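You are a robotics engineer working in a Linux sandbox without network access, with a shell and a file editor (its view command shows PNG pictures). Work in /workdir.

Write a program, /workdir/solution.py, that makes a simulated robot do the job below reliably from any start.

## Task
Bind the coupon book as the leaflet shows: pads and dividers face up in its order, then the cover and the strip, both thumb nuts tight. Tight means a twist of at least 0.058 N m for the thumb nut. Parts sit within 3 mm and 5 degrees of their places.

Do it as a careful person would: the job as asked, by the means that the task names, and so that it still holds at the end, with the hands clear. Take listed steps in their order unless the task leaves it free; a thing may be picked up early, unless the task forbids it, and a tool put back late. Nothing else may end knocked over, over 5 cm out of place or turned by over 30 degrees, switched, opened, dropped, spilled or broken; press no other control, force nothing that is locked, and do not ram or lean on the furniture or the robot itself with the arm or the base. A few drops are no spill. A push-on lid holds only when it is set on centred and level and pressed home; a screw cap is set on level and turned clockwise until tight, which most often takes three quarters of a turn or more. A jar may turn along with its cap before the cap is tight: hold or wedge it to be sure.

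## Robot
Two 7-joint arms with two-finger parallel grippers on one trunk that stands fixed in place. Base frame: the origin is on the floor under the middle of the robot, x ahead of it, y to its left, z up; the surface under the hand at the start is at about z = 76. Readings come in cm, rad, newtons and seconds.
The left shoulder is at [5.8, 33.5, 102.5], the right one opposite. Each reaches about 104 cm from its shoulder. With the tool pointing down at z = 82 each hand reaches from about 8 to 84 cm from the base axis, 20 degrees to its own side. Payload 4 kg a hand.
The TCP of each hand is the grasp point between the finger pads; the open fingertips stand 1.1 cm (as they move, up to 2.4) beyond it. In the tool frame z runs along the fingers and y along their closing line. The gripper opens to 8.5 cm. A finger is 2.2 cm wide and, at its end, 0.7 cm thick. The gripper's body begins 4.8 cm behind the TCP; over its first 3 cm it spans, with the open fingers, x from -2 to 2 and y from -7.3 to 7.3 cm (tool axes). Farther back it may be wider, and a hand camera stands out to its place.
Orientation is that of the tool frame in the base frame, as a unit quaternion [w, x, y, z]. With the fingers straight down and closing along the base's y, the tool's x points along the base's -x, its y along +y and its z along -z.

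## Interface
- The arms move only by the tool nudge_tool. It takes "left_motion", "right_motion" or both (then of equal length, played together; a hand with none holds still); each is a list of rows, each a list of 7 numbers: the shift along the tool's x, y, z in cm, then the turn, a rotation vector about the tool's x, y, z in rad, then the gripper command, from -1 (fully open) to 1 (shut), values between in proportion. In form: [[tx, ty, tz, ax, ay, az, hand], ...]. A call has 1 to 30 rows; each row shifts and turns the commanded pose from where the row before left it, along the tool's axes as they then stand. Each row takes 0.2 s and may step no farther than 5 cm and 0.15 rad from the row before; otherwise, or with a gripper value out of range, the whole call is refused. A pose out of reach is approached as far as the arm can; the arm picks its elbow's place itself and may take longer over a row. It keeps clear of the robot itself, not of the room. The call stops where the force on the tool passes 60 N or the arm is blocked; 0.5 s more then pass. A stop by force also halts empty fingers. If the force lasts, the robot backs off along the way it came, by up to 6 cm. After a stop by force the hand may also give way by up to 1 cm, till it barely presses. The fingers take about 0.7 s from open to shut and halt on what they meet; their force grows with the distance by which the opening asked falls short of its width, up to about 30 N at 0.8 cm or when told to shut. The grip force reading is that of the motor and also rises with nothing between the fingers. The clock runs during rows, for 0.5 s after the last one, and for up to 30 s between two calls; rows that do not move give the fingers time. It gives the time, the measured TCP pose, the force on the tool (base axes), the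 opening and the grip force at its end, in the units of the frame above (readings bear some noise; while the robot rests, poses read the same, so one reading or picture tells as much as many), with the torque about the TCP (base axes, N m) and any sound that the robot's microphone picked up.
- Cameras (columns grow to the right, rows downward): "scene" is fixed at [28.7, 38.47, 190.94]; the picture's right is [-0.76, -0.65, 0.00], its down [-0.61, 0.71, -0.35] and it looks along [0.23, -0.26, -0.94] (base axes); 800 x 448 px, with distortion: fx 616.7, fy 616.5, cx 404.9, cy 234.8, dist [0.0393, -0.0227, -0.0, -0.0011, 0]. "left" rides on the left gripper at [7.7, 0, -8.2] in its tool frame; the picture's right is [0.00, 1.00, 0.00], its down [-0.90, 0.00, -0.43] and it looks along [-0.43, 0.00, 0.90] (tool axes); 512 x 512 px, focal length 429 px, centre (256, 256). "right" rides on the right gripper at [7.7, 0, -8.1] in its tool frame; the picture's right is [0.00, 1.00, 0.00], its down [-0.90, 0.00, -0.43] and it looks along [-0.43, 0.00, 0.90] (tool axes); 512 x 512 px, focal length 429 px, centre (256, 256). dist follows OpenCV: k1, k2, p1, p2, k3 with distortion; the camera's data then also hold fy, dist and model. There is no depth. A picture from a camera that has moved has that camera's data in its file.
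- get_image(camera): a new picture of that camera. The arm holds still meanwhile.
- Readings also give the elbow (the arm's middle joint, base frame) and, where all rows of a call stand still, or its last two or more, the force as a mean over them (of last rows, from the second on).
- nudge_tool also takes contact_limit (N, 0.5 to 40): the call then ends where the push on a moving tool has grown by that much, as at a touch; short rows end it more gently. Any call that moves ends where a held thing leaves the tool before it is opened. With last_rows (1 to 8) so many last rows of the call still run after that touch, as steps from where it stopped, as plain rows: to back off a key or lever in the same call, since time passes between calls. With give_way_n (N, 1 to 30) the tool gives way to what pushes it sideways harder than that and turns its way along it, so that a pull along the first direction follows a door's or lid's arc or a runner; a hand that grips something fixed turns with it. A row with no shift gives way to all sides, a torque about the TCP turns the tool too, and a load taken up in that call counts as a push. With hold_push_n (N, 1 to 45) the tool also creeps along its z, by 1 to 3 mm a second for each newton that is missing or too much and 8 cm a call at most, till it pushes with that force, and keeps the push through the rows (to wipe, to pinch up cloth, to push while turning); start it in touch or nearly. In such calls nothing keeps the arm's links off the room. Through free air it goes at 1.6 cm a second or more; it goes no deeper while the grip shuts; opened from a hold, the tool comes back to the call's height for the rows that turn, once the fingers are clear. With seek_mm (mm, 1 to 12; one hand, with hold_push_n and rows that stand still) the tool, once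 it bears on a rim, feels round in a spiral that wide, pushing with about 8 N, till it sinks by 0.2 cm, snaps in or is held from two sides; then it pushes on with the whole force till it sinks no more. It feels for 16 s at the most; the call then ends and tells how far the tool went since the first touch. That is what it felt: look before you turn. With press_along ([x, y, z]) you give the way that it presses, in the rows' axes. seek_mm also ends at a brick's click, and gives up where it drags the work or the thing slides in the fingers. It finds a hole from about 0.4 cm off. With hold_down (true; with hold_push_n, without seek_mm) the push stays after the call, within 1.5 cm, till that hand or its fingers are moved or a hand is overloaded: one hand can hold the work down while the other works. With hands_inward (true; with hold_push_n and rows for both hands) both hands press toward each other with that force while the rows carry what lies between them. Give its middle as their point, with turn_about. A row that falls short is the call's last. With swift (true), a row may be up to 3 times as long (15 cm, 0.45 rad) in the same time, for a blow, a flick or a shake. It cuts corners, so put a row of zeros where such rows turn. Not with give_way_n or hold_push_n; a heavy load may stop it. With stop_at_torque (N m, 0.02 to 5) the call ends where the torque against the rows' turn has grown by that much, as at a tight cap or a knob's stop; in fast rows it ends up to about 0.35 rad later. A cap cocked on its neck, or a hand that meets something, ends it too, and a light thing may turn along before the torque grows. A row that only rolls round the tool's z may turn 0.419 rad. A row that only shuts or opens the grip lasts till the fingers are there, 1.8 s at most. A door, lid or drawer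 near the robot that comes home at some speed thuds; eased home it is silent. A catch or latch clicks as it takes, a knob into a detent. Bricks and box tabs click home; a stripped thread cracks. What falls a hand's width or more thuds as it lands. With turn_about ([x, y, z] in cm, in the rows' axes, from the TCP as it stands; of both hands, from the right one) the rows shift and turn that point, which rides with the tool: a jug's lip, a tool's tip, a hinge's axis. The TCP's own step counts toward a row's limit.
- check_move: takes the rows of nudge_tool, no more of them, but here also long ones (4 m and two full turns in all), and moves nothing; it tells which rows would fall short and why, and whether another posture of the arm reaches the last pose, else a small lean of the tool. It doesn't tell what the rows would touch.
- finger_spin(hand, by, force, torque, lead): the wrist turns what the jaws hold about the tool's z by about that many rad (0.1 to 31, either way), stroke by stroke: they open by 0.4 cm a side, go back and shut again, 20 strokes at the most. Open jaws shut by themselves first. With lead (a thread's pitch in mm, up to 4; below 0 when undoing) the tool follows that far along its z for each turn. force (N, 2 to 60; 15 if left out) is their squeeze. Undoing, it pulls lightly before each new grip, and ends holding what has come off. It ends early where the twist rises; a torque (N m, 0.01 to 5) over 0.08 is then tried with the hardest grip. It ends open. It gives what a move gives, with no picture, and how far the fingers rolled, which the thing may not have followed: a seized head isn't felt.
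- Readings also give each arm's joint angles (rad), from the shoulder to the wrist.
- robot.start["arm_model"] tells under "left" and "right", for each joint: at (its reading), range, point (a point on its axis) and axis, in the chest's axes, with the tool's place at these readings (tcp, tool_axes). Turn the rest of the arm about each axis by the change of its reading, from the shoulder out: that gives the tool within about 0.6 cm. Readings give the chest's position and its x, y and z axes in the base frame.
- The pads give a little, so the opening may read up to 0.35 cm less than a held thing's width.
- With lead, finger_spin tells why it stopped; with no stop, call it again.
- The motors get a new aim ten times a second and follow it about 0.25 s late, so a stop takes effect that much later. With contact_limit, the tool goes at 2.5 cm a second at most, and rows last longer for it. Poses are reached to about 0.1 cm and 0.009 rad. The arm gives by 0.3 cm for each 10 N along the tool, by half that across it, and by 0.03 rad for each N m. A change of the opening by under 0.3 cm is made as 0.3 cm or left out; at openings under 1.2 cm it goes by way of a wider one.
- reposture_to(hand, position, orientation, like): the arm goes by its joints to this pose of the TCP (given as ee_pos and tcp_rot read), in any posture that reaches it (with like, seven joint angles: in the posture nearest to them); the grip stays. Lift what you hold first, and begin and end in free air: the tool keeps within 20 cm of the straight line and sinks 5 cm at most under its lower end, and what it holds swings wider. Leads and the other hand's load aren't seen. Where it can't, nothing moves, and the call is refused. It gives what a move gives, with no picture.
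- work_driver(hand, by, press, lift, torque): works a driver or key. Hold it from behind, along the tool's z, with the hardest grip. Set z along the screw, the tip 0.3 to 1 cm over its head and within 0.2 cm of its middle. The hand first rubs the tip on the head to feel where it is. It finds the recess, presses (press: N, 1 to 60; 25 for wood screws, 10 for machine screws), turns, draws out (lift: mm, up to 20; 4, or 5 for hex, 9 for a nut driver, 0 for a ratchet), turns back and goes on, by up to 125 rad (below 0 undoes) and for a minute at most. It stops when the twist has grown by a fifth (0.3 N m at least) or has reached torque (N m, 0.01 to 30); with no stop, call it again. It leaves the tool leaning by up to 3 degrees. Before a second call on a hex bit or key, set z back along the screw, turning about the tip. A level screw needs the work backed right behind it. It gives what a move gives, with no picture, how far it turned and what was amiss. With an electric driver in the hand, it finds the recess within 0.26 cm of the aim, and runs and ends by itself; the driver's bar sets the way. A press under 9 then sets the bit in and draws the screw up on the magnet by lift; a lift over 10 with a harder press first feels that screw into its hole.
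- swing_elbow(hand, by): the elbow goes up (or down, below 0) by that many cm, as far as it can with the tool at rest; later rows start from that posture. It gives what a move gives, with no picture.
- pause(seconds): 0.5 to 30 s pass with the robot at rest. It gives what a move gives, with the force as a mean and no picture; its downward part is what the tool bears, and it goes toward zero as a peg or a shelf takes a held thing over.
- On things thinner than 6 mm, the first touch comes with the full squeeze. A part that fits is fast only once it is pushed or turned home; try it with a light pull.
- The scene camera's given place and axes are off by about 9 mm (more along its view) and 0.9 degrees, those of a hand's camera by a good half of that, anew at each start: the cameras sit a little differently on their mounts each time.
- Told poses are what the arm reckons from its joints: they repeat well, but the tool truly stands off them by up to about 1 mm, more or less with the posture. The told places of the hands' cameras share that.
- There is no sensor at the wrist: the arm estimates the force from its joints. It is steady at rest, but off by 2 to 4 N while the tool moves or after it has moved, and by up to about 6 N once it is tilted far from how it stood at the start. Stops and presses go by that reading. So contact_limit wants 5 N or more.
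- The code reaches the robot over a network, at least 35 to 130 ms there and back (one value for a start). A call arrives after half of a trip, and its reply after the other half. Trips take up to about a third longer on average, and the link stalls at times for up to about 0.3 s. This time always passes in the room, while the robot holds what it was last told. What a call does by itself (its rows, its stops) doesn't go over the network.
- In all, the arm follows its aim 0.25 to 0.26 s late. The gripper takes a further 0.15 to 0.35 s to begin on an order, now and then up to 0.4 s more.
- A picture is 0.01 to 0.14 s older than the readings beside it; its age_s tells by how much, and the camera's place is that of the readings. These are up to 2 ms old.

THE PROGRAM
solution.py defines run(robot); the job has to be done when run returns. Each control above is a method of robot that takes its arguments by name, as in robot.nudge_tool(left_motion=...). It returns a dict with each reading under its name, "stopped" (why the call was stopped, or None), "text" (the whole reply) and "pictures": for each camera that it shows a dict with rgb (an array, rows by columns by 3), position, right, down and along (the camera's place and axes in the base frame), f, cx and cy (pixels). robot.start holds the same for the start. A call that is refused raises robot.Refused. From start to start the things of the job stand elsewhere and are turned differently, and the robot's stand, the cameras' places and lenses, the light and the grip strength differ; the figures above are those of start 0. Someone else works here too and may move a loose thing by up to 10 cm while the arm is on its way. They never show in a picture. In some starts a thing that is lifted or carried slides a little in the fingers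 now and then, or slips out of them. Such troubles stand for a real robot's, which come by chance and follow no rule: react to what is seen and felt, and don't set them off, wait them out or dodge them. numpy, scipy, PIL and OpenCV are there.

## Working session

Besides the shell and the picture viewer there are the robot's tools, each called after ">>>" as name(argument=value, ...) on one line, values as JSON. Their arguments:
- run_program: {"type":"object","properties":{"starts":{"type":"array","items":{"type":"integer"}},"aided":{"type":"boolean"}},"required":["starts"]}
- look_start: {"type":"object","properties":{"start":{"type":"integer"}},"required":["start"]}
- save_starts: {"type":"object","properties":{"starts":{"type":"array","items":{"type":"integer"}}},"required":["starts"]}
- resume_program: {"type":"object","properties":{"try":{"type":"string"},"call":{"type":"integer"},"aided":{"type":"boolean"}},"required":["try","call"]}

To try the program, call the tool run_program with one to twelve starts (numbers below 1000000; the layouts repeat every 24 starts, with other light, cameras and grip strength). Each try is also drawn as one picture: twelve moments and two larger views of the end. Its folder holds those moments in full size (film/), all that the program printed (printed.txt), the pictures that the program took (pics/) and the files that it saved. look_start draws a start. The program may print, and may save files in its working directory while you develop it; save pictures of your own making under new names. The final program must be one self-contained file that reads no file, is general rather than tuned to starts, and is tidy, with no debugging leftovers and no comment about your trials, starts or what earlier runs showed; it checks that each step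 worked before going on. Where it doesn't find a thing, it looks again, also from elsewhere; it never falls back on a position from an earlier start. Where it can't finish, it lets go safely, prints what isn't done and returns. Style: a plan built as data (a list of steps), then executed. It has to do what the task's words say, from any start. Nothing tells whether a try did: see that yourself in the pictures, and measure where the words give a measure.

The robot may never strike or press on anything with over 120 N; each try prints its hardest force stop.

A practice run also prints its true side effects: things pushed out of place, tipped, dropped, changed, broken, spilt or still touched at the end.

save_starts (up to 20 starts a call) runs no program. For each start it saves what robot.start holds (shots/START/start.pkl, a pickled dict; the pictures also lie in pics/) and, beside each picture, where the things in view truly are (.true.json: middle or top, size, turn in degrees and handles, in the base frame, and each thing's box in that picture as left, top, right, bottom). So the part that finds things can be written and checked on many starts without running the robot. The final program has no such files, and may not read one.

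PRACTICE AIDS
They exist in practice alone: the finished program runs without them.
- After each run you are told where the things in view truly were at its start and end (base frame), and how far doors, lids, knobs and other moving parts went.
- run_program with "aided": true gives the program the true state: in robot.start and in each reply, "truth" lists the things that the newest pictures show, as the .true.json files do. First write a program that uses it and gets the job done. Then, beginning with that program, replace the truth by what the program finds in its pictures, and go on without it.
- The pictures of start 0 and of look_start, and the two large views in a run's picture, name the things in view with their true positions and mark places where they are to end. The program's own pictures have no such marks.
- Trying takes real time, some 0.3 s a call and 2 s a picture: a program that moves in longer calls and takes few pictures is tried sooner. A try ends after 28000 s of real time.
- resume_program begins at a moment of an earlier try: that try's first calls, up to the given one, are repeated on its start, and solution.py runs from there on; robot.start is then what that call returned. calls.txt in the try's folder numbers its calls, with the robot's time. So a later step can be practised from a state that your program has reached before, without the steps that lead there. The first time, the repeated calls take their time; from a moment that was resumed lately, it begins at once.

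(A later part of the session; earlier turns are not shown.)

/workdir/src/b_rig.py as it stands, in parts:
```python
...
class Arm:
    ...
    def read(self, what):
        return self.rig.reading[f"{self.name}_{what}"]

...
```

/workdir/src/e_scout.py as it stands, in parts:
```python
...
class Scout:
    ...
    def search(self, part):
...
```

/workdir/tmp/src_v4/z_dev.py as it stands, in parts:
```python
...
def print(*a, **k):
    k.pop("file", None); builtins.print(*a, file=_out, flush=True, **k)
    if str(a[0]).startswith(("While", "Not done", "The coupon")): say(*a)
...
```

```bash
cd /workdir; for s in 16 9 19; do echo "=== $s"; awk '/^== tightening/{p=1} p' runs/031_start$s/dev.txt | grep -v "\[pic\|cannot follow" | awk '/stroke/{n++; if (n%6) next} {print}' | sed -E 's/\[ *-?[0-9]\.[0-9]? +-?[0-9]\.[0-9]? +-?[0-9]\.[0-9]? +-?[0-9]\.[0-9]? +-?[0-9]\.[0-9]? +-?[0-9]\.[0-9]? +-?[0-9]\.[0-9]? *\]//' | cut -c1-150 | head -62; done
```

```text
=== 16
== tightening the left thumb nut t 431.4
   book True support 0.77 sight 0.94 moved [0.03 0.  ] -0.03  vs truth [-0.07 -0.03 -0.  ] yaw -0.4 tilt 0.0/0
   twists mean 0.033 sd 0.071 0.1 [46.48, 45.21, 89.79] [-0.6, -1.1, -0.6] real 1876
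   pressed right [42.65, 34.24, 82.27] [-2.1, -7.7, 18.5]
   book True support 0.76 sight 0.98 moved [-0.1   0.04] 0.11  vs truth [-0.07  0.   -0.  ] yaw -0.3 tilt 0.0/0
   stroke -84 [46.62, 45.61, 83.93]  nut 4.78 18.9 M -0.09 17.8 [42.83, 34.5, 82.3] t 522.2 real 2805
   stroke -84 [46.64, 45.66, 83.85]  nut 4.55 19.4 M 0.09 18.5 [42.89, 34.52, 82.32] t 562.2 real 3694
   fell short left (np.float64(0.6934358614144808), np.float64(0.9787030307943065)) 
   twists mean 0.053 sd 0.086 18.0 [46.99, 45.99, 84.12] [0.1, -5.6, 18.1] real 4491
   fell short left (np.float64(0.7463913182774801), np.float64(1.0983368847428165)) 
   twists mean 0.051 sd 0.080 18.5 [46.91, 45.58, 83.93] [0.2, -4.7, 18.2] real 4692
   stroke 84 [46.65, 45.36, 83.84]  nut 4.44 15.5 M 0.05 17.3 [42.76, 34.6, 82.39] t 619.3 real 4791
   twists mean 0.062 sd 0.083 15.8 [46.83, 45.48, 83.88] [0.6, -4.8, 17.5] real 4990
   twists mean 0.069 sd 0.070 19.7 [46.85, 45.6, 83.87] [0.1, -5.1, 17.9] real 5301
   twists mean 0.009 sd 0.081 15.6 [46.75, 45.45, 83.88] [0.0, -5.5, 18.5] real 5568
While tightening the left thumb nut: the thumb nut doesn't get tight.
   fell short right (np.float64(1.9015257032183313), np.float64(1.683681335982942)) 
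   book False support 0.41 sight 0.94 moved [0. 0.] -0.00  vs truth [ 0.04 -0.3  -0.  ] yaw 1.7 tilt 0.0/0
While tightening the left thumb nut: the book is not where it was.
   recognise back cover True (array([44.98, 41.32, 76.6 ]), ' vs truth [-0.02 -0.02 -0.  ] yaw -0.3 tilt 0.0/0')
   book True support 0.90 sight 1.00 moved [-0.05  0.28] -1.95  vs truth [-0.02 -0.02 -0.  ] yaw -0.3 tilt 0.0/0
   book True support 0.80 sight 0.94 moved [0.03 0.04] -0.06  vs truth [ 0.01  0.02 -0.  ] yaw -0.3 tilt 0.0/0
   twists mean 0.028 sd 0.053 0.2 [46.94, 45.3, 89.76] [0.7, 1.1, 0.2] real 5853
   pressed right [42.51, 34.63, 82.36] [-3.5, -5.9, 17.8]
   book True support 0.74 sight 0.98 moved [-0.15  0.03] -0.05  vs truth [-0.05  0.05  0.  ] yaw -0.4 tilt 0.0/0
   twists mean 0.094 sd 0.102 17.8 [47.42, 45.81, 83.92] [-1.7, -4.5, 18.0] real 6234
   fell short left (np.float64(0.6164414002969058), np.float64(0.45855344051884417)) 
   fell short right (np.float64(1.7281203661782403), np.float64(1.4031162592945208)) 
   real 4595 s
   after [([47.8, 45.2, 81.7], -6.0, 0), ([46.9, 37.2, 82.2], -48.0, 0), ([45.6, 41.4, 79.3], -97.0, 0)]
== tightening the right thumb nut t 777.9
   call reposture_to right 0 [ 26.42 -53.35 109.51] F [0.0, 1.4, 0.9] w 0.0 17.8 q  t 787.8 None []
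   book True support 0.81 sight 0.98 moved [-0.05  0.54] -4.17  vs truth [-0.07 -0.02  0.  ] yaw 0.4 tilt 0.0/0
   twists mean 0.006 sd 0.057 0.0 [46.71, 37.34, 89.72] [0.5, 2.2, -2.6] real 6471
   pressed right [41.4, 35.14, 82.37] [-4.5, -2.6, 17.3]
   book True support 0.80 sight 0.67 moved [-0.14  0.11] -0.48  vs truth [-0.1  0.   0. ] yaw -0.0 tilt 0.0/0
   stroke -84 [47.11, 37.52, 83.76]  nut 4.89 19.8 M 0.13 18.0 [41.49, 35.35, 82.32] t 863.2 real 6968
   stroke -83 [47.07, 37.49, 83.73]  nut 4.67 19.1 M 0.08 18.5 [41.44, 35.39, 82.32] t 900.3 real 7639
   stroke -84 [47.12, 37.49, 83.79]  nut 4.44 19.6 M -0.07 18.0 [41.48, 35.39, 82.3] t 936.8 real 8265
   twists mean -0.028 sd 0.061 19.1 [47.07, 37.46, 83.76] [-1.7, 1.3, 17.8] real 8494
   twists mean 0.028 sd 0.081 18.6 [47.07, 37.52, 83.72] [-1.3, 2.1, 17.1] real 8736
   twists mean 0.051 sd 0.078 15.4 [47.07, 37.52, 83.73] [-1.5, 1.8, 17.3] real 8973
   twists mean 0.046 sd 0.077 18.6 [47.09, 37.46, 83.7] [-1.8, 1.3, 17.6] real 9265
   twists mean 0.027 sd 0.064 19.4 [47.09, 37.47, 83.72] [-2.3, 0.5, 18.2] real 9476
While tightening the right thumb nut: the thumb nut doesn't get tight.
   fell short right (np.float64(1.9740567367732853), np.float64(1.8406360629819538)) 
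   book True support 0.84 sight 0.99 moved [0.21 0.66] -6.51  vs truth [-0.11  0.01  0.  ] yaw 0.5 tilt 0.0/0
   twists mean -0.041 sd 0.036 0.0 [46.96, 37.39, 89.78] [0.6, 0.7, -0.8] real 9642
   pressed right [41.26, 35.56, 82.27] [-3.5, -5.5, 17.7]
   book True support 0.76 sight 0.64 moved [-0.01  0.05] -0.44  vs truth [-0.   -0.01  0.  ] yaw 0.0 tilt 0.0/0
   stroke 83 [47.26, 36.92, 83.77]  nut 4.44 19.5 M -0.06 17.0 [41.37, 35.76, 82.27] t 1071.6 real 9841
   twists mean -0.009 sd 0.076 19.1 [47.26, 37.0, 83.74] [-1.6, -0.7, 17.2] real 10038
   twists mean 0.012 sd 0.088 15.8 [47.24, 37.01, 83.72] [-2.0, 0.3, 17.9] real 10287
   twists mean 0.064 sd 0.043 19.6 [47.24, 37.0, 83.71] [-1.2, 2.1, 18.1] real 10530
   fell short right (np.float64(1.9973983077994333), np.float64(1.7563042124103172)) 
   real 4281 s
   after [([50.2, 44.0, 81.7], -21.0, 0), ([47.3, 36.6, 81.7], 119.0, 0), ([47.0, 41.0, 79.3], -111.0, 0)]
The coupon book is bound.
=== 9
== tightening the left thumb nut t 437.0
   book True support 0.88 sight 0.96 moved [ 0.03 -0.03] 0.12  vs truth [ 0.07  0.   -0.  ] yaw 0.4 tilt 0.0/0
   twists mean 0.053 sd 0.097 0.1 [46.47, 40.09, 89.7] [-0.6, 3.5, 1.5] real 1818
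   fell short right (np.float64(0.6088724494614105), np.float64(1.308500028273329)) 
   pressed right [42.42, 29.64, 82.4] [-5.4, -3.9, 18.0]
   book True support 0.73 sight 0.99 moved [-0.09  0.01] -0.14  vs truth [-0.02  0.01 -0.  ] yaw 0.3 tilt 0.0/0
   stroke -84 [46.69, 40.31, 83.76]  nut 4.78 33.1 M 0.09 17.9 [42.57, 29.74, 82.4] t 528.6 real 2729
   stroke -84 [46.68, 40.35, 83.72]  nut 4.55 26.8 M 0.18 18.2 [42.59, 29.82, 82.41] t 565.3 real 3512
   twists mean 0.187 sd 0.073 32.8 [46.9, 40.32, 83.81] [-1.0, 0.2, 18.2] real 4214
   fell short right (np.float64(1.6693112352104937), np.float64(1.4946462155561657)) 
   real 2675 s
   after [([47.1, 40.0, 81.7], -169.0, 0), ([46.6, 32.0, 82.2], 53.0, 0), ([45.1, 36.1, 79.3], -93.0, 0)]
== tightening the right thumb nut t 611.4
   call reposture_to right 0 [ 26.38 -53.39 109.46] F [-2.5, 1.1, 0.6] w 0.0 29.1 q  t 621.9 None []
   book True support 0.82 sight 0.98 moved [0.01 0.39] -2.40  vs truth [-0. -0. -0.] yaw -0.1 tilt 0.0/0
   twists mean 0.093 sd 0.087 0.0 [46.44, 32.03, 89.63] [-3.1, 2.2, -0.5] real 4486
   pressed right [40.86, 29.93, 82.24] [-7.4, -2.2, 17.7]
   book True support 0.76 sight 0.91 moved [-0.14  0.05] -0.06  vs truth [-0.04  0.06 -0.  ] yaw -0.2 tilt 0.0/0
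   stroke -84 [46.79, 32.27, 83.77]  nut 4.93 27.7 M -0.11 18.3 [40.97, 30.12, 82.24] t 685.3 real 4754
   stroke -84 [46.81, 32.23, 83.75]  nut 4.70 25.3 M 0.05 18.3 [40.94, 30.24, 82.22] t 721.7 real 5543
   stroke -84 [46.81, 32.23, 83.77]  nut 4.48 32.8 M 0.1 18.3 [40.94, 30.23, 82.22] t 757.6 real 6231
   twists mean 0.117 sd 0.108 26.9 [46.81, 32.17, 83.73] [-6.3, 2.0, 18.3] real 6616
   twists mean 0.153 sd 0.083 32.1 [46.88, 32.2, 83.83] [-4.5, 2.6, 17.3] real 6909
   fell short right (np.float64(1.7819652072922216), np.float64(1.7256769352605665)) 
   real 2664 s
   after [([48.5, 39.6, 81.7], -177.0, 0), ([47.0, 31.7, 81.7], -124.0, 0), ([46.0, 36.0, 79.3], -101.0, 0)]
The coupon book is bound.
=== 19
== tightening the left thumb nut t 441.6
   book True support 0.84 sight 0.93 moved [0.01 0.01] -0.27  vs truth [-0.15 -0.02 -0.  ] yaw 0.4 tilt 0.0/0
   twists mean 0.009 sd 0.087 0.1 [70.83, 6.65, 89.71] [1.2, 0.6, -0.6] real 1785
   pressed right [61.48, 1.36, 82.4] [-3.3, -4.5, 19.1]
   book True support 0.82 sight 1.00 moved [0.01 0.04] 0.18  vs truth [-0.07 -0.05 -0.  ] yaw 0.6 tilt 0.0/0
   stroke -84 [72.04, 6.51, 83.79]  nut 4.78 26.8 M 0.13 18.2 [61.66, 1.51, 82.42] t 546.1 real 2808
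   stroke -83 [71.96, 6.42, 83.77]  nut 4.55 25.6 M -0.05 18.2 [61.68, 1.51, 82.45] t 596.1 real 3926
   twists mean 0.086 sd 0.067 21.3 [72.06, 6.32, 83.81] [-1.3, -2.2, 19.2] real 4660
   fell short right (np.float64(1.452377361431947), np.float64(1.3545122175367053)) 
   real 3097 s
   after [([71.9, 6.0, 81.7], -141.0, 0), ([66.2, 0.5, 82.2], -91.0, 0), ([67.8, 4.5, 79.3], -136.0, 0)]
== tightening the right thumb nut t 651.2
   book True support 0.83 sight 0.97 moved [0.07 0.11] -1.61  vs truth [ 0.01 -0.07 -0.  ] yaw -0.1 tilt 0.0/0
   twists mean -0.066 sd 0.061 0.0 [66.2, 0.52, 89.58] [2.6, 0.9, 4.4] real 4855
   pressed left [70.36, 11.16, 82.2] [-0.8, 3.2, 18.1]
   book True support 0.72 sight 0.96 moved [-0.08  0.01] -0.61  vs truth [-0.   -0.13  0.  ] yaw -0.7 tilt 0.0/0
   stroke -84 [66.1, 0.57, 83.76]  nut 4.93 21.4 M 0.0 17.7 [70.5, 11.15, 82.2] t 721.9 real 5322
   stroke -84 [66.12, 0.52, 83.76]  nut 4.70 25.5 M -0.01 17.7 [70.5, 11.14, 82.2] t 765.1 real 6257
   stroke -84 [66.12, 0.5, 83.7]  nut 4.48 25.4 M 0.15 18.0 [70.52, 11.15, 82.23] t 808.2 real 7186
   twists mean -0.023 sd 0.060 21.7 [66.19, 0.35, 83.8] [3.1, 2.6, 17.6] real 7565
   twists mean -0.018 sd 0.075 25.2 [66.09, 0.45, 83.79] [3.0, 2.6, 17.6] real 7816
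   twists mean 0.012 sd 0.062 25.6 [66.11, 0.39, 83.8] [3.0, 2.3, 17.5] real 8040
   fell short left (np.float64(1.0558882516630168), np.float64(0.864951084631489)) 
   real 3352 s
   after [([72.0, 5.9, 81.7], -143.0, 0), ([65.9, 0.6, 81.7], -90.0, 0), ([67.8, 4.6, 79.3], -139.0, 0)]
The coupon book is bound.
```

```bash
cd /workdir; ls runs/031_start9; tail -12 runs/031_start9/calls.txt | cut -c1-260; python - <<'E'
import re
for s in (8,16,19,21,22,5,0,4,9,13,18):
    t=open(f'/workdir/runs/031_start{s}/dev.txt').read(); t=t[t.index('== tightening the left'):]; out=[]
    for l in t.split('\n'):
        if l.startswith('== '): out.append('\n     '+l.split()[3][0].upper()+':')
        m=re.search(r'twists mean (\S+) sd \S+ (\S+)',l)
        if m: out.append(('idle%s'%m[1] if float(m[2])<3 else m[1]))
        m=re.search(r'pressed (\w)\w+ .*\] (\[.*\])',l)
        if m: out.append(m[1]+m[2].replace(' ',''))
        m=re.search(r'after .*\(\[(\S+), (\S+), 79.3\], (\S+),',l)
        if m: out.append('=> %s %s %s'%m.groups())
        if l.startswith('While'): out.append('|')
    g=re.findall(r'nut \d\.\d+ (\S+) M',t); print(s,'grip %.0f'%(sum(map(float,g))/len(g)),' '.join(out))
E
```

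```text
calls.txt
dev.txt
film
film.png
log.pkl
pics
printed.txt
solution.py
474 794.8 s nudge_tool
475 795.9 s nudge_tool
476 796.9 s nudge_tool
477 797.8 s nudge_tool
478 799.2 s nudge_tool
479 799.2 s check_move
480 805.2 s nudge_tool
481 805.2 s get_image
482 806.2 s nudge_tool
483 807.6 s nudge_tool
484 807.6 s check_move
485 813.6 s nudge_tool
8 grip 28 
     L: idle-0.106 r[-2.0,-4.8,17.5] -0.069 -0.055 -0.078 -0.089 -0.053 | | idle-0.131 r[-1.2,-4.5,17.3] -0.077 -0.084 -0.096 -0.060 => 45.4 40.9 -98.0 
     R: | idle-0.152 r[-2.2,-4.3,17.7] -0.102 0.017 => 46.3 40.8 -106.0
16 grip 18 
     L: idle0.033 r[-2.1,-7.7,18.5] 0.053 0.051 0.062 0.069 0.009 | | idle0.028 r[-3.5,-5.9,17.8] 0.094 => 45.6 41.4 -97.0 
     R: idle0.006 r[-4.5,-2.6,17.3] -0.028 0.028 0.051 0.046 0.027 | idle-0.041 r[-3.5,-5.5,17.7] -0.009 0.012 0.064 => 47.0 41.0 -111.0
19 grip 24 
     L: idle0.009 r[-3.3,-4.5,19.1] 0.086 => 67.8 4.5 -136.0 
     R: idle-0.066 l[-0.8,3.2,18.1] -0.023 -0.018 0.012 => 67.8 4.6 -139.0
21 grip 23 
     L: idle-0.011 r[-4.1,-0.5,19.2] 0.034 0.056 => 67.6 4.8 -134.0 
     R: idle-0.073 l[-2.8,-0.5,17.9] -0.063 -0.061 -0.018 -0.030 -0.004 => 67.7 4.8 -136.0
22 grip 27 
     L: idle0.091 r[-1.2,-6.9,17.7] 0.214 => 50.3 36.0 -95.0 
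     R: idle0.150 r[-1.9,-6.8,18.2] 0.201 0.248 => 51.5 35.7 -105.0
5 grip 28 
     L: idle0.008 r[-1.8,0.3,17.7] 0.123 => 67.5 11.8 -135.0 
     R: idle0.007 r[-1.2,-4.0,18.2] 0.132 => 67.7 12.0 -137.0
0 grip 24 
     L: idle0.035 r[2.4,-1.1,18.1] 0.145 => 64.3 1.2 -136.0 
     R: idle-0.168 l[0.4,-1.0,18.6] -0.099 => 64.3 1.1 -138.0
4 grip 31 
     L: idle-0.071 l[-5.1,3.4,18.1] 0.058 => 64.2 -6.2 -136.0 
     R: idle-0.083 l[-1.7,2.2,18.1] 0.008 => 64.0 -6.1 -139.0
9 grip 28 
     L: idle0.053 r[-5.4,-3.9,18.0] 0.187 => 45.1 36.1 -93.0 
     R: idle0.093 r[-7.4,-2.2,17.7] 0.117 0.153 => 46.0 36.0 -101.0
13 grip 22 
     L: idle-0.103 r[1.0,-5.4,17.9] -0.111 -0.033 => 44.8 36.2 -92.0 
     R: idle-0.081 r[0.5,-4.7,17.9] -0.062 -0.048 -0.043 -0.096 -0.078 | | idle-0.141 r[-0.8,-5.1,18.0] -0.093 -0.044 => 46.6 36.1 -108.0
18 grip 25 
     L: idle-0.039 r[-4.5,-8.6,17.5] -0.002 -0.017 -0.038 -0.029 -0.007 | idle-0.062 r[-2.3,-9.0,17.4] 0.002 => 50.5 36.3 -98.0 
     R: idle-0.082 r[-3.2,-5.7,17.4] | idle-0.081 r[-4.0,-7.2,17.6] | idle-0.060 r[-3.5,-5.3,17.4] 0.023 => 51.2 36.8 -99.0
```

View /workdir/runs/031_start9/film.png

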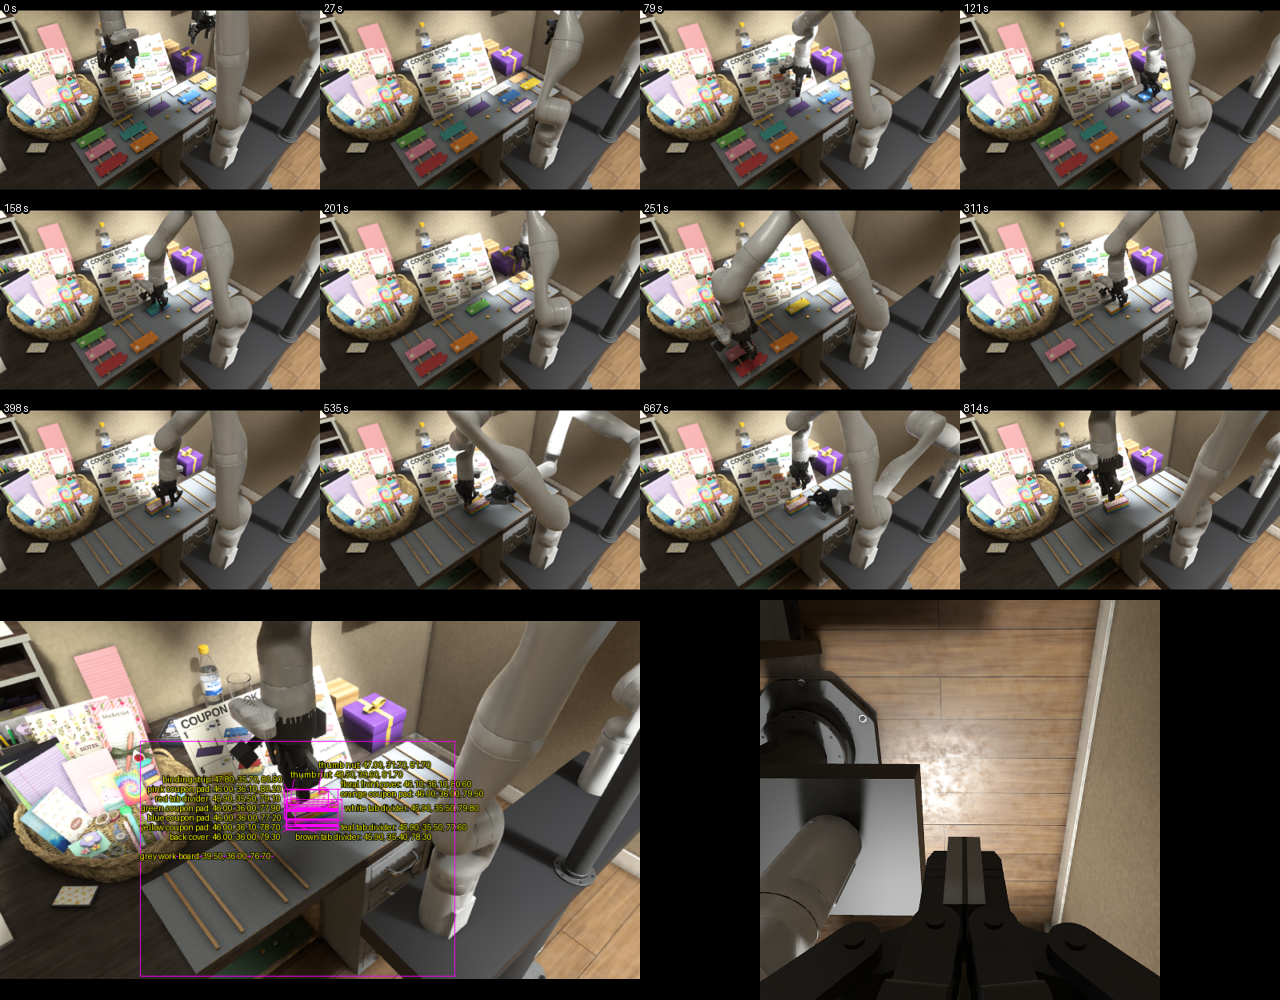

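```bash
cd /workdir; grep -l finger_spin runs/*/calls.txt; grep -l stop_at_torque runs/*/solution.py | tr '\n' ' '; for f in $(grep -l finger_spin runs/*/calls.txt); do d=$(dirname $f); echo == $d; grep -c finger_spin $f; cat $d/printed.txt $d/dev.txt 2>/dev/null | grep -i "spin\|rolled\|twist" | head -8 | cut -c1-420; done; cat tmp/x_roll.py | head -40; ls runs/031_start16/film
```

```text
runs/011_start14/calls.txt
runs/014_start14/calls.txt
runs/012_start14/solution.py == runs/011_start14
4
spin l [45.95 44.66 83.81]  F [-1.0, 0.1, -0.4] M [0.0, -0.18, 0.07] w 2.49 0.1 stop None q [-0.58  0.58 -0.42  1.9   0.35  0.74  1.54]  t 285.9
   EXTRA {'fingers rolled': 6.301, 'strokes': 3}
fingers rolled: 6.301
spin l [45.82 44.79 83.66]  F [-0.9, 1.3, 0.4] M [0.06, -0.07, 0.03] w 2.49 0.0 stop None q [-0.59  0.58 -0.45  1.91  0.39  0.73  1.53]  t 317.6
   EXTRA {'fingers rolled': 6.301, 'strokes': 4}
fingers rolled: 6.301
spin l [45.86 44.76 83.55]  F [-0.6, 0.4, -0.1] M [-0.05, -0.11, 0.07] w 2.49 0.0 stop None q [-0.61  0.59 -0.47  1.91  0.4   0.73  1.54]  t 349.9
   EXTRA {'fingers rolled': 6.301, 'strokes': 4}
== runs/014_start14
13
spin 6.3 0.07 [46.45, 44.98, 84.32] F [-1.4, -0.3, -0.2] [-0.6, -0.2, 9.7] w 2.49 0.1 q7 1.557 yaw -91.1 None ['time_s: 283.2', 'fingers rolled: 6.301', 'strokes: 3']
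spin 6.3 0.07 [46.44, 45.01, 84.2] F [-1.0, -0.3, -0.7] [-1.4, -0.6, 9.6] w 2.49 0.1 q7 1.55 yaw -92.4 None ['time_s: 315.5', 'fingers rolled: 6.301', 'strokes: 4']
spin 5 0.07 [46.37, 45.01, 84.06] F [-1.6, -0.3, -0.4] [-1.3, 0.1, 9.5] w 2.49 0.1 q7 3.023 yaw 161.6 None ['time_s: 336.8', 'fingers rolled: 4.992', 'strokes: 3']
spin 3 0.02 [46.27, 45.08, 84.06] F [-0.4, 0.1, -0.3] [-1.2, -0.3, 2.0] w 1.56 29.1 q7 2.787 yaw 178.1 None ['time_s: 363.1']
spin 3 0.03 [46.22, 45.12, 83.99] F [-0.9, -0.9, -0.8] [-1.4, 0.0, 2.3] w 2.49 0.0 q7 2.67 yaw -174.1 None ['time_s: 388.3', 'fingers rolled: 3.002', 'strokes: 3']
spin 3 0.045 [46.11, 45.16, 83.95] F [-0.2, 0.3, 1.3] [-1.2, -0.2, 2.3] w 2.49 0.1 q7 2.553 yaw -166.0 None ['time_s: 412.2', 'fingers rolled: 3.002', 'strokes: 3']
spin 3 0.06 [46.11, 45.18, 83.86] F [-0.2, 0.5, 0.0] [-1.4, -0.4, 2.9] w 2.49 0.1 q7 2.445 yaw -158.3 None ['time_s: 436.0', 'fingers rolled: 3.002', 'strokes: 3']
spin 3 0.075 [46.1, 45.21, 83.81] F [-0.4, -0.3, -0.8] [-1.2, -0.4, 3.2] w 2.49 0.0 q7 2.335 yaw -150.3 None ['time_s: 459.5', 'fingers rolled: 3.002', 'strokes: 3']
def run(robot):
    rig = Rig(robot); desk = Desk(); pilot = Pilot(rig, desk); arm = rig.arms[0]
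    T = shift(46, 45, 95) @ turn("z", 20 + 120) @ FLIP
    pilot.go(arm, T, 3.1, alone=False)
    def nd(tag, rows, **k):
        t = rig.reading["time_s"]; ok = rig.call("nudge_tool", left_motion=rows, **k)
        print(tag, ok, "dt %.2f" % (rig.reading["time_s"] - t), "wind %.0f" % arm.winding(arm.tool), arm.read("ee_pos"), np.round(arm.read("joint angles"), 2), arm.read("width"), arm.read("moment"), rig.reading["stopped"])
    o, s = 1 - 2 * 3.1 / 8.52, 1 - 2 * 1.5 / 8.52
    R = lambda a, g, n: [[0, 0, 0, 0, 0, a, g]] * n
    nd("still", R(0, o, 1)); nd("fwd", R(.418, o, 10)); nd("back", R(-.418, o, 10))
    nd("swift.84", R(.836, o, 5), swift=True); nd("swift-.6", R(-.597, o, 7), swift=True)
    nd("shut", R(0, s, 1)); nd("open", R(0, o, 1))
    nd("cycle", R(0, s, 1) + R(.418, s, 10) + R(0, o, 1) + R(-.418, o, 10))
    nd("cycle", R(0, s, 1) + R(.418, s, 13) + R(0, o, 1) + R(-.418, o, 13))
    for k in range(4):
        nd("small", R(.03, o, 1))
        print([robot.pause(seconds=.5)["left_moment"][2] for _ in range(8)], [robot.pause(seconds=3)["left_moment"][2] for _ in range(4)])
    print([robot.nudge_tool(left_motion=R(.03, o, 1) + R(0, o, 4))["left_moment"][2] for _ in range(16)])
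    print([robot.nudge_tool(left_motion=R(.03, o, 1))["left_moment"][2] for _ in range(16)])
    print(robot.pause(seconds=1)["text"][:900])
00_0s.png
01_41s.png
02_97s.png
03_142s.png
04_204s.png
05_286s.png
06_358s.png
07_496s.png
08_693s.png
09_907s.png
10_1006s.png
11_1132s.png
```

```bash
cd /workdir; wc -l src/*; cat src/g_bind.py
```

```text
   209 src/a_base.py
   225 src/b_rig.py
   481 src/c_vision.py
   220 src/d_desk.py
   294 src/e_scout.py
   295 src/f_plan.py
   421 src/g_bind.py
    41 src/y_run.py
   108 src/z_dev.py
  2294 total


# ---------------------------------------------------------------- binding

class Lost(Trouble):
    """The thing has left the fingers."""


class Awkward(Trouble):
    """The thing lies so that no hand can take it."""


class Binder:
    """The steps of the job."""

    TRIAL_OFFSETS = ((0, 0), (0, 0), (0, 0.1), (0, -0.1), (0.1, 0), (-0.1, 0), (0, 0))
    IN_HAND = (1.5, 0.1, 0.5, 0.06, 0.2, 0.02)
    NUT_IN_HAND = (0.5, 0.02, 0.05, 1e-3, 0.03, 1e-4)
    DRAG_PUSH, NUT_PUSH, BOOK_PUSH = 6, 8, 18

    def __init__(self, robot):
        self.rig, self.desk = Rig(robot), Desk()
        self.pilot = Pilot(self.rig, self.desk)
        self.scout = Scout(self.rig, self.desk, self.pilot)
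        self.planner = Planner(self.rig, self.desk)
        self.held = None

    def survey(self):
        if self.desk.board is None:
            self.scout.find_board()
        self.scout.survey()

    def calibrate(self):
        for arm in self.rig.arms:
            if not arm.calibrated:
                self.scout.calibrate(arm)

    # Taking and carrying

    def approach(self, grasps, what):
        """Brings the open hand before the first of the grasps that it can get to."""
        for grasp in islice(grasps, 4):
            if self.pilot.go(grasp.arm, grasp.source @ grasp.hold @ shift(z=-APPROACH), grasp.opening):
                return grasp
        raise Awkward(f"neither hand can get at the {what}")

    def seize(self, grasp, points, what):
        """Goes in, shuts the fingers and makes sure that they hold the thing."""
        arm, goal = grasp.arm, grasp.source @ grasp.hold
        arm.resume_here()
        if not (arm.line(goal @ shift(z=-2.5)) and arm.line(goal, 0.4, contact_limit=8)):
            if gap(arm.tool, goal)[0] > 0.25:
                raise Trouble(f"the fingers met something over the {what}")
        arm.grip(grasp.width - SQUEEZE)
        if not arm.holds(grasp.width):
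            arm.grip(grasp.opening)
            raise Trouble(f"the fingers missed the {what}")
        hold = invert(grasp.source) @ arm.tool
        grasp.hold = shift(0, grasp.hold[1, 3] - hold[1, 3]) @ hold
        arm.load, self.held = apply(invert(grasp.hold), points), grasp

    def confirm(self, grasp, what):
        if not grasp.arm.holds(grasp.width) or "held thing left" in str(self.rig.reading["stopped"]):
            raise Lost(f"the {what} has left the fingers")

    def lift(self, grasp, height, what):
        grasp.arm.rise(height)
        self.confirm(grasp, what)

    def carry(self, grasp, place, what):
        try:
            arrived = self.pilot.go(grasp.arm, place @ grasp.hold)
        finally:
            self.confirm(grasp, what)
        if not arrived:
            raise Trouble(f"the {what} can't be brought to the book")

    def slide(self, grasp, place, what, stride=1.0, **options):
        """Takes the held thing straight to a place; tells whether nothing stopped it."""
        arrived = grasp.arm.line(place @ grasp.hold, stride, **options)
        self.confirm(grasp, what)
        return arrived

    def let_go(self, grasp):
        grasp.arm.grip(grasp.opening)
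        grasp.arm.load, self.held = np.zeros((0, 3)), None

    def back_off(self, arm, distance=APPROACH):
        arm.resume_here()
        arm.follow([arm.within_reach(tool) for tool in between(arm.aim, arm.aim @ shift(z=-distance), None, 2.0, 6)])

    def find_in_hand(self, grasp, shape, leeway, view, what):
        """Finds how the thing sits in the fingers now; returns its pose."""
        expected = view.tool @ invert(grasp.hold)
        pivot = grasp.hold[0, 3] + fingertip(grasp.width) * grasp.hold[0, 2]

        def merit(found):
            return found.support - 0.1 * (gap(found.pose, expected)[0] > 0.3)

        best = fit(shape, expected, [view], leeway, NARROW[1:])
        for slip, pitch in sorted(product((0, 0.5, -0.5, 1.1, -1.1), (0, 8, -8, 18, -18)), key=lambda pair: np.abs(pair) @ (10, 1)):
            if merit(best) > 0.87:
                break
            start = expected @ shift(pivot) @ turn("y", pitch) @ shift(slip - pivot)
            best = max(best, fit(shape, start, [view], leeway, NARROW), key=merit)
        if not best.good(0.55, 0.3):
            raise Trouble(f"the {what} can't be made out in the fingers")
        grasp.hold = invert(best.pose) @ view.tool
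        grasp.arm.load = apply(invert(view.tool) @ best.pose @ invert(expected) @ view.tool, grasp.arm.load)
        return best.pose

    def check_book(self, view):
        if not self.scout.follow_book([view]):
            self.desk.astray.add(BACK)
            raise Trouble("the book is not where it was")

    def put_back(self):
        """Sets down what a hand holds where it was taken from."""
        grasp = self.held
        try:
            if grasp.arm.holds(grasp.width):
                self.lift(grasp, max(BOARD_TOP + HOVER - (grasp.arm.tool @ invert(grasp.hold))[2, 3], 0), "load")
                self.carry(grasp, shift(z=3) @ grasp.source, "load")
                self.slide(grasp, shift(z=0.05) @ grasp.source, "load", 0.4, contact_limit=8)
        finally:
            self.let_go(grasp)

    def clear_hands(self):
        """Lets go safely and lifts both hands off the work."""
        try:
            if self.held:
                self.put_back()
        except Trouble as trouble:
            print(trouble)
        for arm in sorted(self.rig.arms, key=lambda arm: arm.tool[2, 2]):
            if arm.tool[2, 3] < BOARD_TOP + 11:
                if 0.5 < arm.read("width") and arm.read("grip_force") > 6:
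                    arm.grip(min(arm.read("width") + NUT_PLAY, FULL_OPENING))
                arm.rise(2.0)
                self.back_off(arm, 6)

    def withdraw(self):
        self.clear_hands()
        for arm in self.rig.arms:
            try:
                self.pilot.rest(arm)
            except Trouble as trouble:
                print(trouble)

    # Pads, dividers, cover and strip

    def find(self, *parts):
        for part in parts:
            if part in self.desk.astray or part not in self.desk.places:
                self.scout.search(part)

    def lay(self, part):
        desk = self.desk
        self.find(BACK, part)
        if desk.is_threaded(part) and not desk.is_seated(part):
            self.shove(part, self.planner.pushes(part))
        if not desk.is_seated(part):
            try:
                grasp = self.pick(part)
            except Awkward:
                self.shove(part, self.planner.drags(part))
                grasp = self.pick(part)
            try:
                self.thread(part, grasp)
            except Lost:
                desk.places[part] = grasp.arm.tool @ invert(grasp.hold)
                raise
            finally:
                desk.places.setdefault(part, grasp.source)
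            self.inspect(part, grasp.arm)
        desk.stacked.append(part)
        del desk.places[part]

    def pick(self, part):
        desk = self.desk
        desk.astray.add(part)
        for _ in range(3):
            grasp, last = self.approach(self.planner.card_grasps(part), part.name), desk.places[part]
            views = [self.pilot.look(grasp.arm)]
            found = self.scout.spot(part, last, views, 2.5, SETTLED)
            if found is None or discord(part, found.pose, views) > 0.35:
                raise Trouble(f"the {part.name} is not where it was")
            placed = desk.places[part] = holes_to_the_back(part, found.pose, views)
            if gap(placed, last)[0] < 0.4 and gap(placed, last)[1] < 3:
                grasp.source = placed @ invert(last) @ grasp.source
                self.seize(grasp, part_points(part), part.name)
                del desk.places[part]
                return grasp
        raise Trouble(f"the {part.name} won't stay put")

    def shove(self, part, ways):
        """Slides a part by a fingertip, in the first of the ways that a hand can, and finds it again."""
        self.desk.astray.add(part)
        for arm, tool, way in islice(ways, 3):
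            if self.pilot.go(arm, shift(z=APPROACH) @ tool, 0):
                arm.line(shift(z=2) @ tool)
                arm.line(tool, 0.4, contact_limit=6)
                arm.press([arm.aim] * 4, self.DRAG_PUSH)
                arm.press(between(arm.aim, shift(*way) @ arm.aim, None, 0.3, 6), self.DRAG_PUSH)
                self.desk.places[part] = shift(*way) @ self.desk.places[part]
                arm.rise(APPROACH)
                return self.find(part)
        raise Trouble(f"the {part.name} can neither be taken nor slid")

    def sight(self, part, grasp):
        """A view past the held part, which is masked in it; also returns where the part is."""
        view = self.pilot.look(grasp.arm)
        placed = self.find_in_hand(grasp, part_shape(part), self.IN_HAND, view, part.name)
        view.hide(apply(placed, part_points(part)), 4)
        return view, placed

    def thread(self, part, grasp):
        """Brings the held part's holes over the posts, lowers it along them and lets go."""
        desk, arm, what = self.desk, grasp.arm, part.name
        on_posts = distances(apply(grasp.source, part_points(part)), desk.book_boxes()).min() < 0.5
        self.lift(grasp, BOARD_TOP + HOVER - grasp.source[2, 3] if on_posts else 2.0, what)
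        for aside in self.TRIAL_OFFSETS:
            self.carry(grasp, hover_place(desk.book, grasp.hold, HOVER), what)
            self.check_book(self.sight(part, grasp)[0])
            above = desk.book @ shift(*aside, POST_HEIGHT) @ shift(0, BACK.hole_y - part.hole_y)
            release = desk.seat(part) @ shift(*aside, overhang(grasp.hold, part.width) + 0.1)
            entered = shift(z=max(-0.8, release[2, 3] - above[2, 3])) @ above
            arm.resume_here()
            self.slide(grasp, shift(z=1.4) @ above, what, 1.5)
            self.slide(grasp, shift(z=0.3) @ above, what, 0.4)
            if self.slide(grasp, entered, what, 0.1, contact_limit=6):
                error = invert(entered) @ self.sight(part, grasp)[1]
                if slope(error) < 2.5 and abs(error[2, 3]) < 0.25:
                    self.slide(grasp, release, what, 0.4, contact_limit=8)
                    self.let_go(grasp)
                    desk.places[part] = desk.seat(part)
                    return
            self.lift(grasp, HOVER - POST_HEIGHT + 0.8, what)
        raise Trouble(f"the {what} won't go on the posts")

    def inspect(self, part, arm):
        """Makes sure that the part lies flat on top of the stack."""
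        desk = self.desk
        self.back_off(arm)
        view, seat = self.pilot.look(arm), desk.seat(part)
        found = fit(lambda eye: outline(part, eye), seat, [view], (0.3, 0.3, 0.3, 0.03, 0.03, 0.03), NARROW)
        below = ([BACK] + desk.stacked)[-1]
        desk.places[part] = found.pose
        if not (found.good(0.6) and desk.is_seated(part) and (part is STRIP or discord(part, seat, [view]) < discord(below, seat, [view]))):
            raise Trouble(f"the {part.name} doesn't show on top of the stack")
        desk.astray.discard(part)
        desk.stacked.append(part)
        self.scout.follow_book([view])
        desk.stacked.pop()

    # Thumb nuts

    def set_nut(self, side):
        desk = self.desk
        self.find(BACK)
        if desk.lost_nut is not None and gap(desk.lost_nut, desk.post(side, NUT_ENTRY))[0] < 2.5:
            post = desk.post(side, NUT_ENTRY)[:3, 3]
            arm = self.scout.watcher(post)
            if self.nut_sits(side, self.pilot.look_at(arm, post, 20, bearing(post - arm.shoulder))):
                return
        if desk.lost_nut is not None:
            self.scout.search_nut()
        for _ in range(6):
            grasp = self.pick_nut(side)
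            try:
                if grasp.berth is None:
                    self.cap(side, grasp)
                    break
                self.put_nut_down(grasp)
            finally:
                desk.lost_nut = grasp.arm.tool @ invert(grasp.hold)
        else:
            raise Trouble("the thumb nut can't be stood up")
        self.back_off(grasp.arm, 5)
        if not self.nut_sits(side, self.pilot.look(grasp.arm)):
            raise Trouble("the thumb nut doesn't show on its post")

    def nut_sits(self, side, view):
        self.check_book(view)
        if self.scout.nut_on_post(side, view) is not None:
            self.desk.nuts_on[side], self.desk.lost_nut = NUT_ENTRY, None
        return side in self.desk.nuts_on

    def pick_nut(self, side):
        desk, searched = self.desk, False
        for _ in range(4):
            if not desk.nuts:
                self.scout.search_nut()
            last = min(desk.nuts, key=lambda nut: gap(nut, desk.post(side, 0))[0] + 2 * tilt_of(nut))
            grasps = self.planner.nut_grasps(last, side) if tilt_of(last) == ON_FOOT else self.planner.nut_moves(last)
            try:
                grasp = self.approach(grasps, "thumb nut")
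            finally:
                desk.forget_nut(last)
            placed = self.scout.nut_again(last, self.pilot.look(grasp.arm))
            if placed is None and not searched:
                self.scout.search_nut()
                searched = True
            elif placed is not None and (gap(placed, last)[0] > 0.4 or gap(placed, last)[1] > 15):
                desk.nuts.append(placed)
            else:
                grasp.source = grasp.source if placed is None else placed @ invert(last) @ grasp.source
                self.seize(grasp, NUT_POINTS, "thumb nut")
                return grasp
        raise Trouble("the thumb nut won't stay put")

    def put_nut_down(self, grasp):
        what = "thumb nut"
        self.lift(grasp, 2.5, what)
        self.carry(grasp, shift(z=2.5) @ grasp.berth, what)
        self.slide(grasp, shift(z=0.6) @ grasp.berth, what)
        self.slide(grasp, grasp.berth, what, 0.2, contact_limit=8)
        self.let_go(grasp)
        self.back_off(grasp.arm, 5)
        ground = footing(grasp.berth)
        self.desk.nuts.append(shift(z=BOARD_TOP - ground[2, 3]) @ grasp.berth)

    def sight_nut(self, grasp):
        """A view past the held nut, which is masked in it."""
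        view = self.pilot.look(grasp.arm)
        view.hide(apply(self.find_in_hand(grasp, nut_shape, self.NUT_IN_HAND, view, "thumb nut"), NUT_POINTS), 2)
        return view

    def cap(self, side, grasp):
        """Sets the held nut over the tip of its post and lets go."""
        desk, arm, what = self.desk, grasp.arm, "thumb nut"
        self.lift(grasp, max(BOARD_TOP + HOVER - grasp.source[2, 3], 1), what)
        for aside in self.TRIAL_OFFSETS:
            self.carry(grasp, desk.post(side, HOVER) @ shift(0, -2.5) @ turn("z", grasp.spin), what)
            self.check_book(self.sight_nut(grasp))
            tip = desk.post(side, POST_HEIGHT) @ shift(*aside) @ turn("z", grasp.spin)
            arm.resume_here()
            self.slide(grasp, shift(z=1.2) @ tip, what, 1.5)
            self.slide(grasp, shift(z=0.3) @ tip, what, 0.4)
            if not self.slide(grasp, shift(z=NUT_ENTRY - POST_HEIGHT - 0.25) @ tip, what, 0.1, contact_limit=6):
                arm.press([arm.aim] * 4, self.NUT_PUSH)
            if (arm.tool @ invert(grasp.hold))[2, 3] < BOARD_TOP + (NUT_ENTRY + POST_HEIGHT) / 2 or self.has_caught(grasp):
                return self.let_go(grasp)
        raise Trouble("the thumb nut won't go on its post")

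    def has_caught(self, grasp):
        """Lifts the held nut a little; if the book comes with it, the thread has caught and both go down again."""
        arm, down = grasp.arm, grasp.arm.tool
        self.lift(grasp, HOVER - POST_HEIGHT, "thumb nut")
        view = self.pilot.look(arm)
        view.hide(apply(view.tool, arm.load), 4)
        if self.scout.follow_book([view]):
            return False
        arm.line(down, 0.3, contact_limit=8)
        return True

    def tighten(self, side):
        """Turns a nut home stroke by stroke while the other hand holds the book down."""
        desk = self.desk
        self.find(BACK)
        arm, press, (first, last) = self.bring_hands(side)
        idle = np.mean(self.twists(arm, (first - last) / 2, 36))
        self.hold_book(self.rig.other(arm), desk.book @ press)
        self.check_book(self.pilot.look(arm))
        wrench = self.planner.wrench_pose(arm, side, last)
        arm.line(shift(z=2.5) @ wrench)
        arm.line(wrench, 0.5, contact_limit=8)
        if gap(arm.tool, wrench)[0] > 0.3:
            raise Trouble("the fingers can't get round the thumb nut")
        while desk.nuts_on[side] > stack_height(desk.stacked):
            self.stroke(arm, side, first - last, first - last)
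        for _ in range(5):
            self.stroke(arm, side, first - last, 0)
            if np.mean(self.twists(arm, first - last, 12)) - idle > TIGHT_TWIST:
                self.clear_hands()
                self.pilot.rest(arm)
                return
        raise Trouble("the thumb nut doesn't get tight")

    def bring_hands(self, side):
        """Brings one hand over a nut and the other over the cover's far end.

        Returns the first, the pose in the book's frame at which the second is to press, and the stroke's ends.
        """
        for arm, press in islice(self.planner.pressing_poses(side), 5):
            ends, on_book = self.planner.stroke_ends(arm, side), invert(self.desk.book) @ press
            above = arm.within_reach(shift(z=6) @ self.planner.wrench_pose(arm, side, np.mean(ends)))
            try:
                there = self.pilot.go(self.rig.other(arm), shift(z=4) @ press, 0) and self.pilot.go(arm, above, NUT_OPENING, alone=False)
            except Trouble as trouble:
                print(trouble)
                continue
            if there and all(arm.can_follow(arm.rolled(np.mean(ends) - end, 24)) for end in ends):
                self.check_book(self.pilot.look(arm))
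                return arm, on_book, ends
        raise Trouble("the hands can't get at the book together")

    def hold_book(self, arm, tool):
        arm.line(shift(z=1) @ tool)
        arm.line(tool, 0.5, contact_limit=8)
        arm.press([arm.aim] * 10, self.BOOK_PUSH, hold_down=True)
        if not -0.9 < arm.tool[2, 3] - tool[2, 3] < 0.1:
            raise Trouble("the fingers don't bear on the cover")

    def stroke(self, arm, side, back, forth):
        """Opens the fingers, turns them back round the nut, shuts them and turns the nut, by so many degrees."""
        width = 2 * NUT_RADIUS
        idling = [arm.aim] + arm.rolled(-back, 23.9)
        working = [idling[-1]] + arm.rolled(forth, 23.9, idling[-1])
        arm.follow(idling + working, [NUT_OPENING] * len(idling) + [width - SQUEEZE] * len(working))
        if self.rig.reading["stopped"] or not arm.holds(width):
            raise Trouble("the fingers lost the thumb nut")
        self.desk.nuts_on[side] -= NUT_PITCH * forth / 360

    def twists(self, arm, degrees, count):
        """Readings of the torque against a clockwise turn in so many steps; each is rough, so their mean counts."""
        readings = []
        for _ in range(count):
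            arm.follow(arm.rolled(degrees / count, 23.9))
            readings.append(arm.read("moment")[2])
        return readings
```

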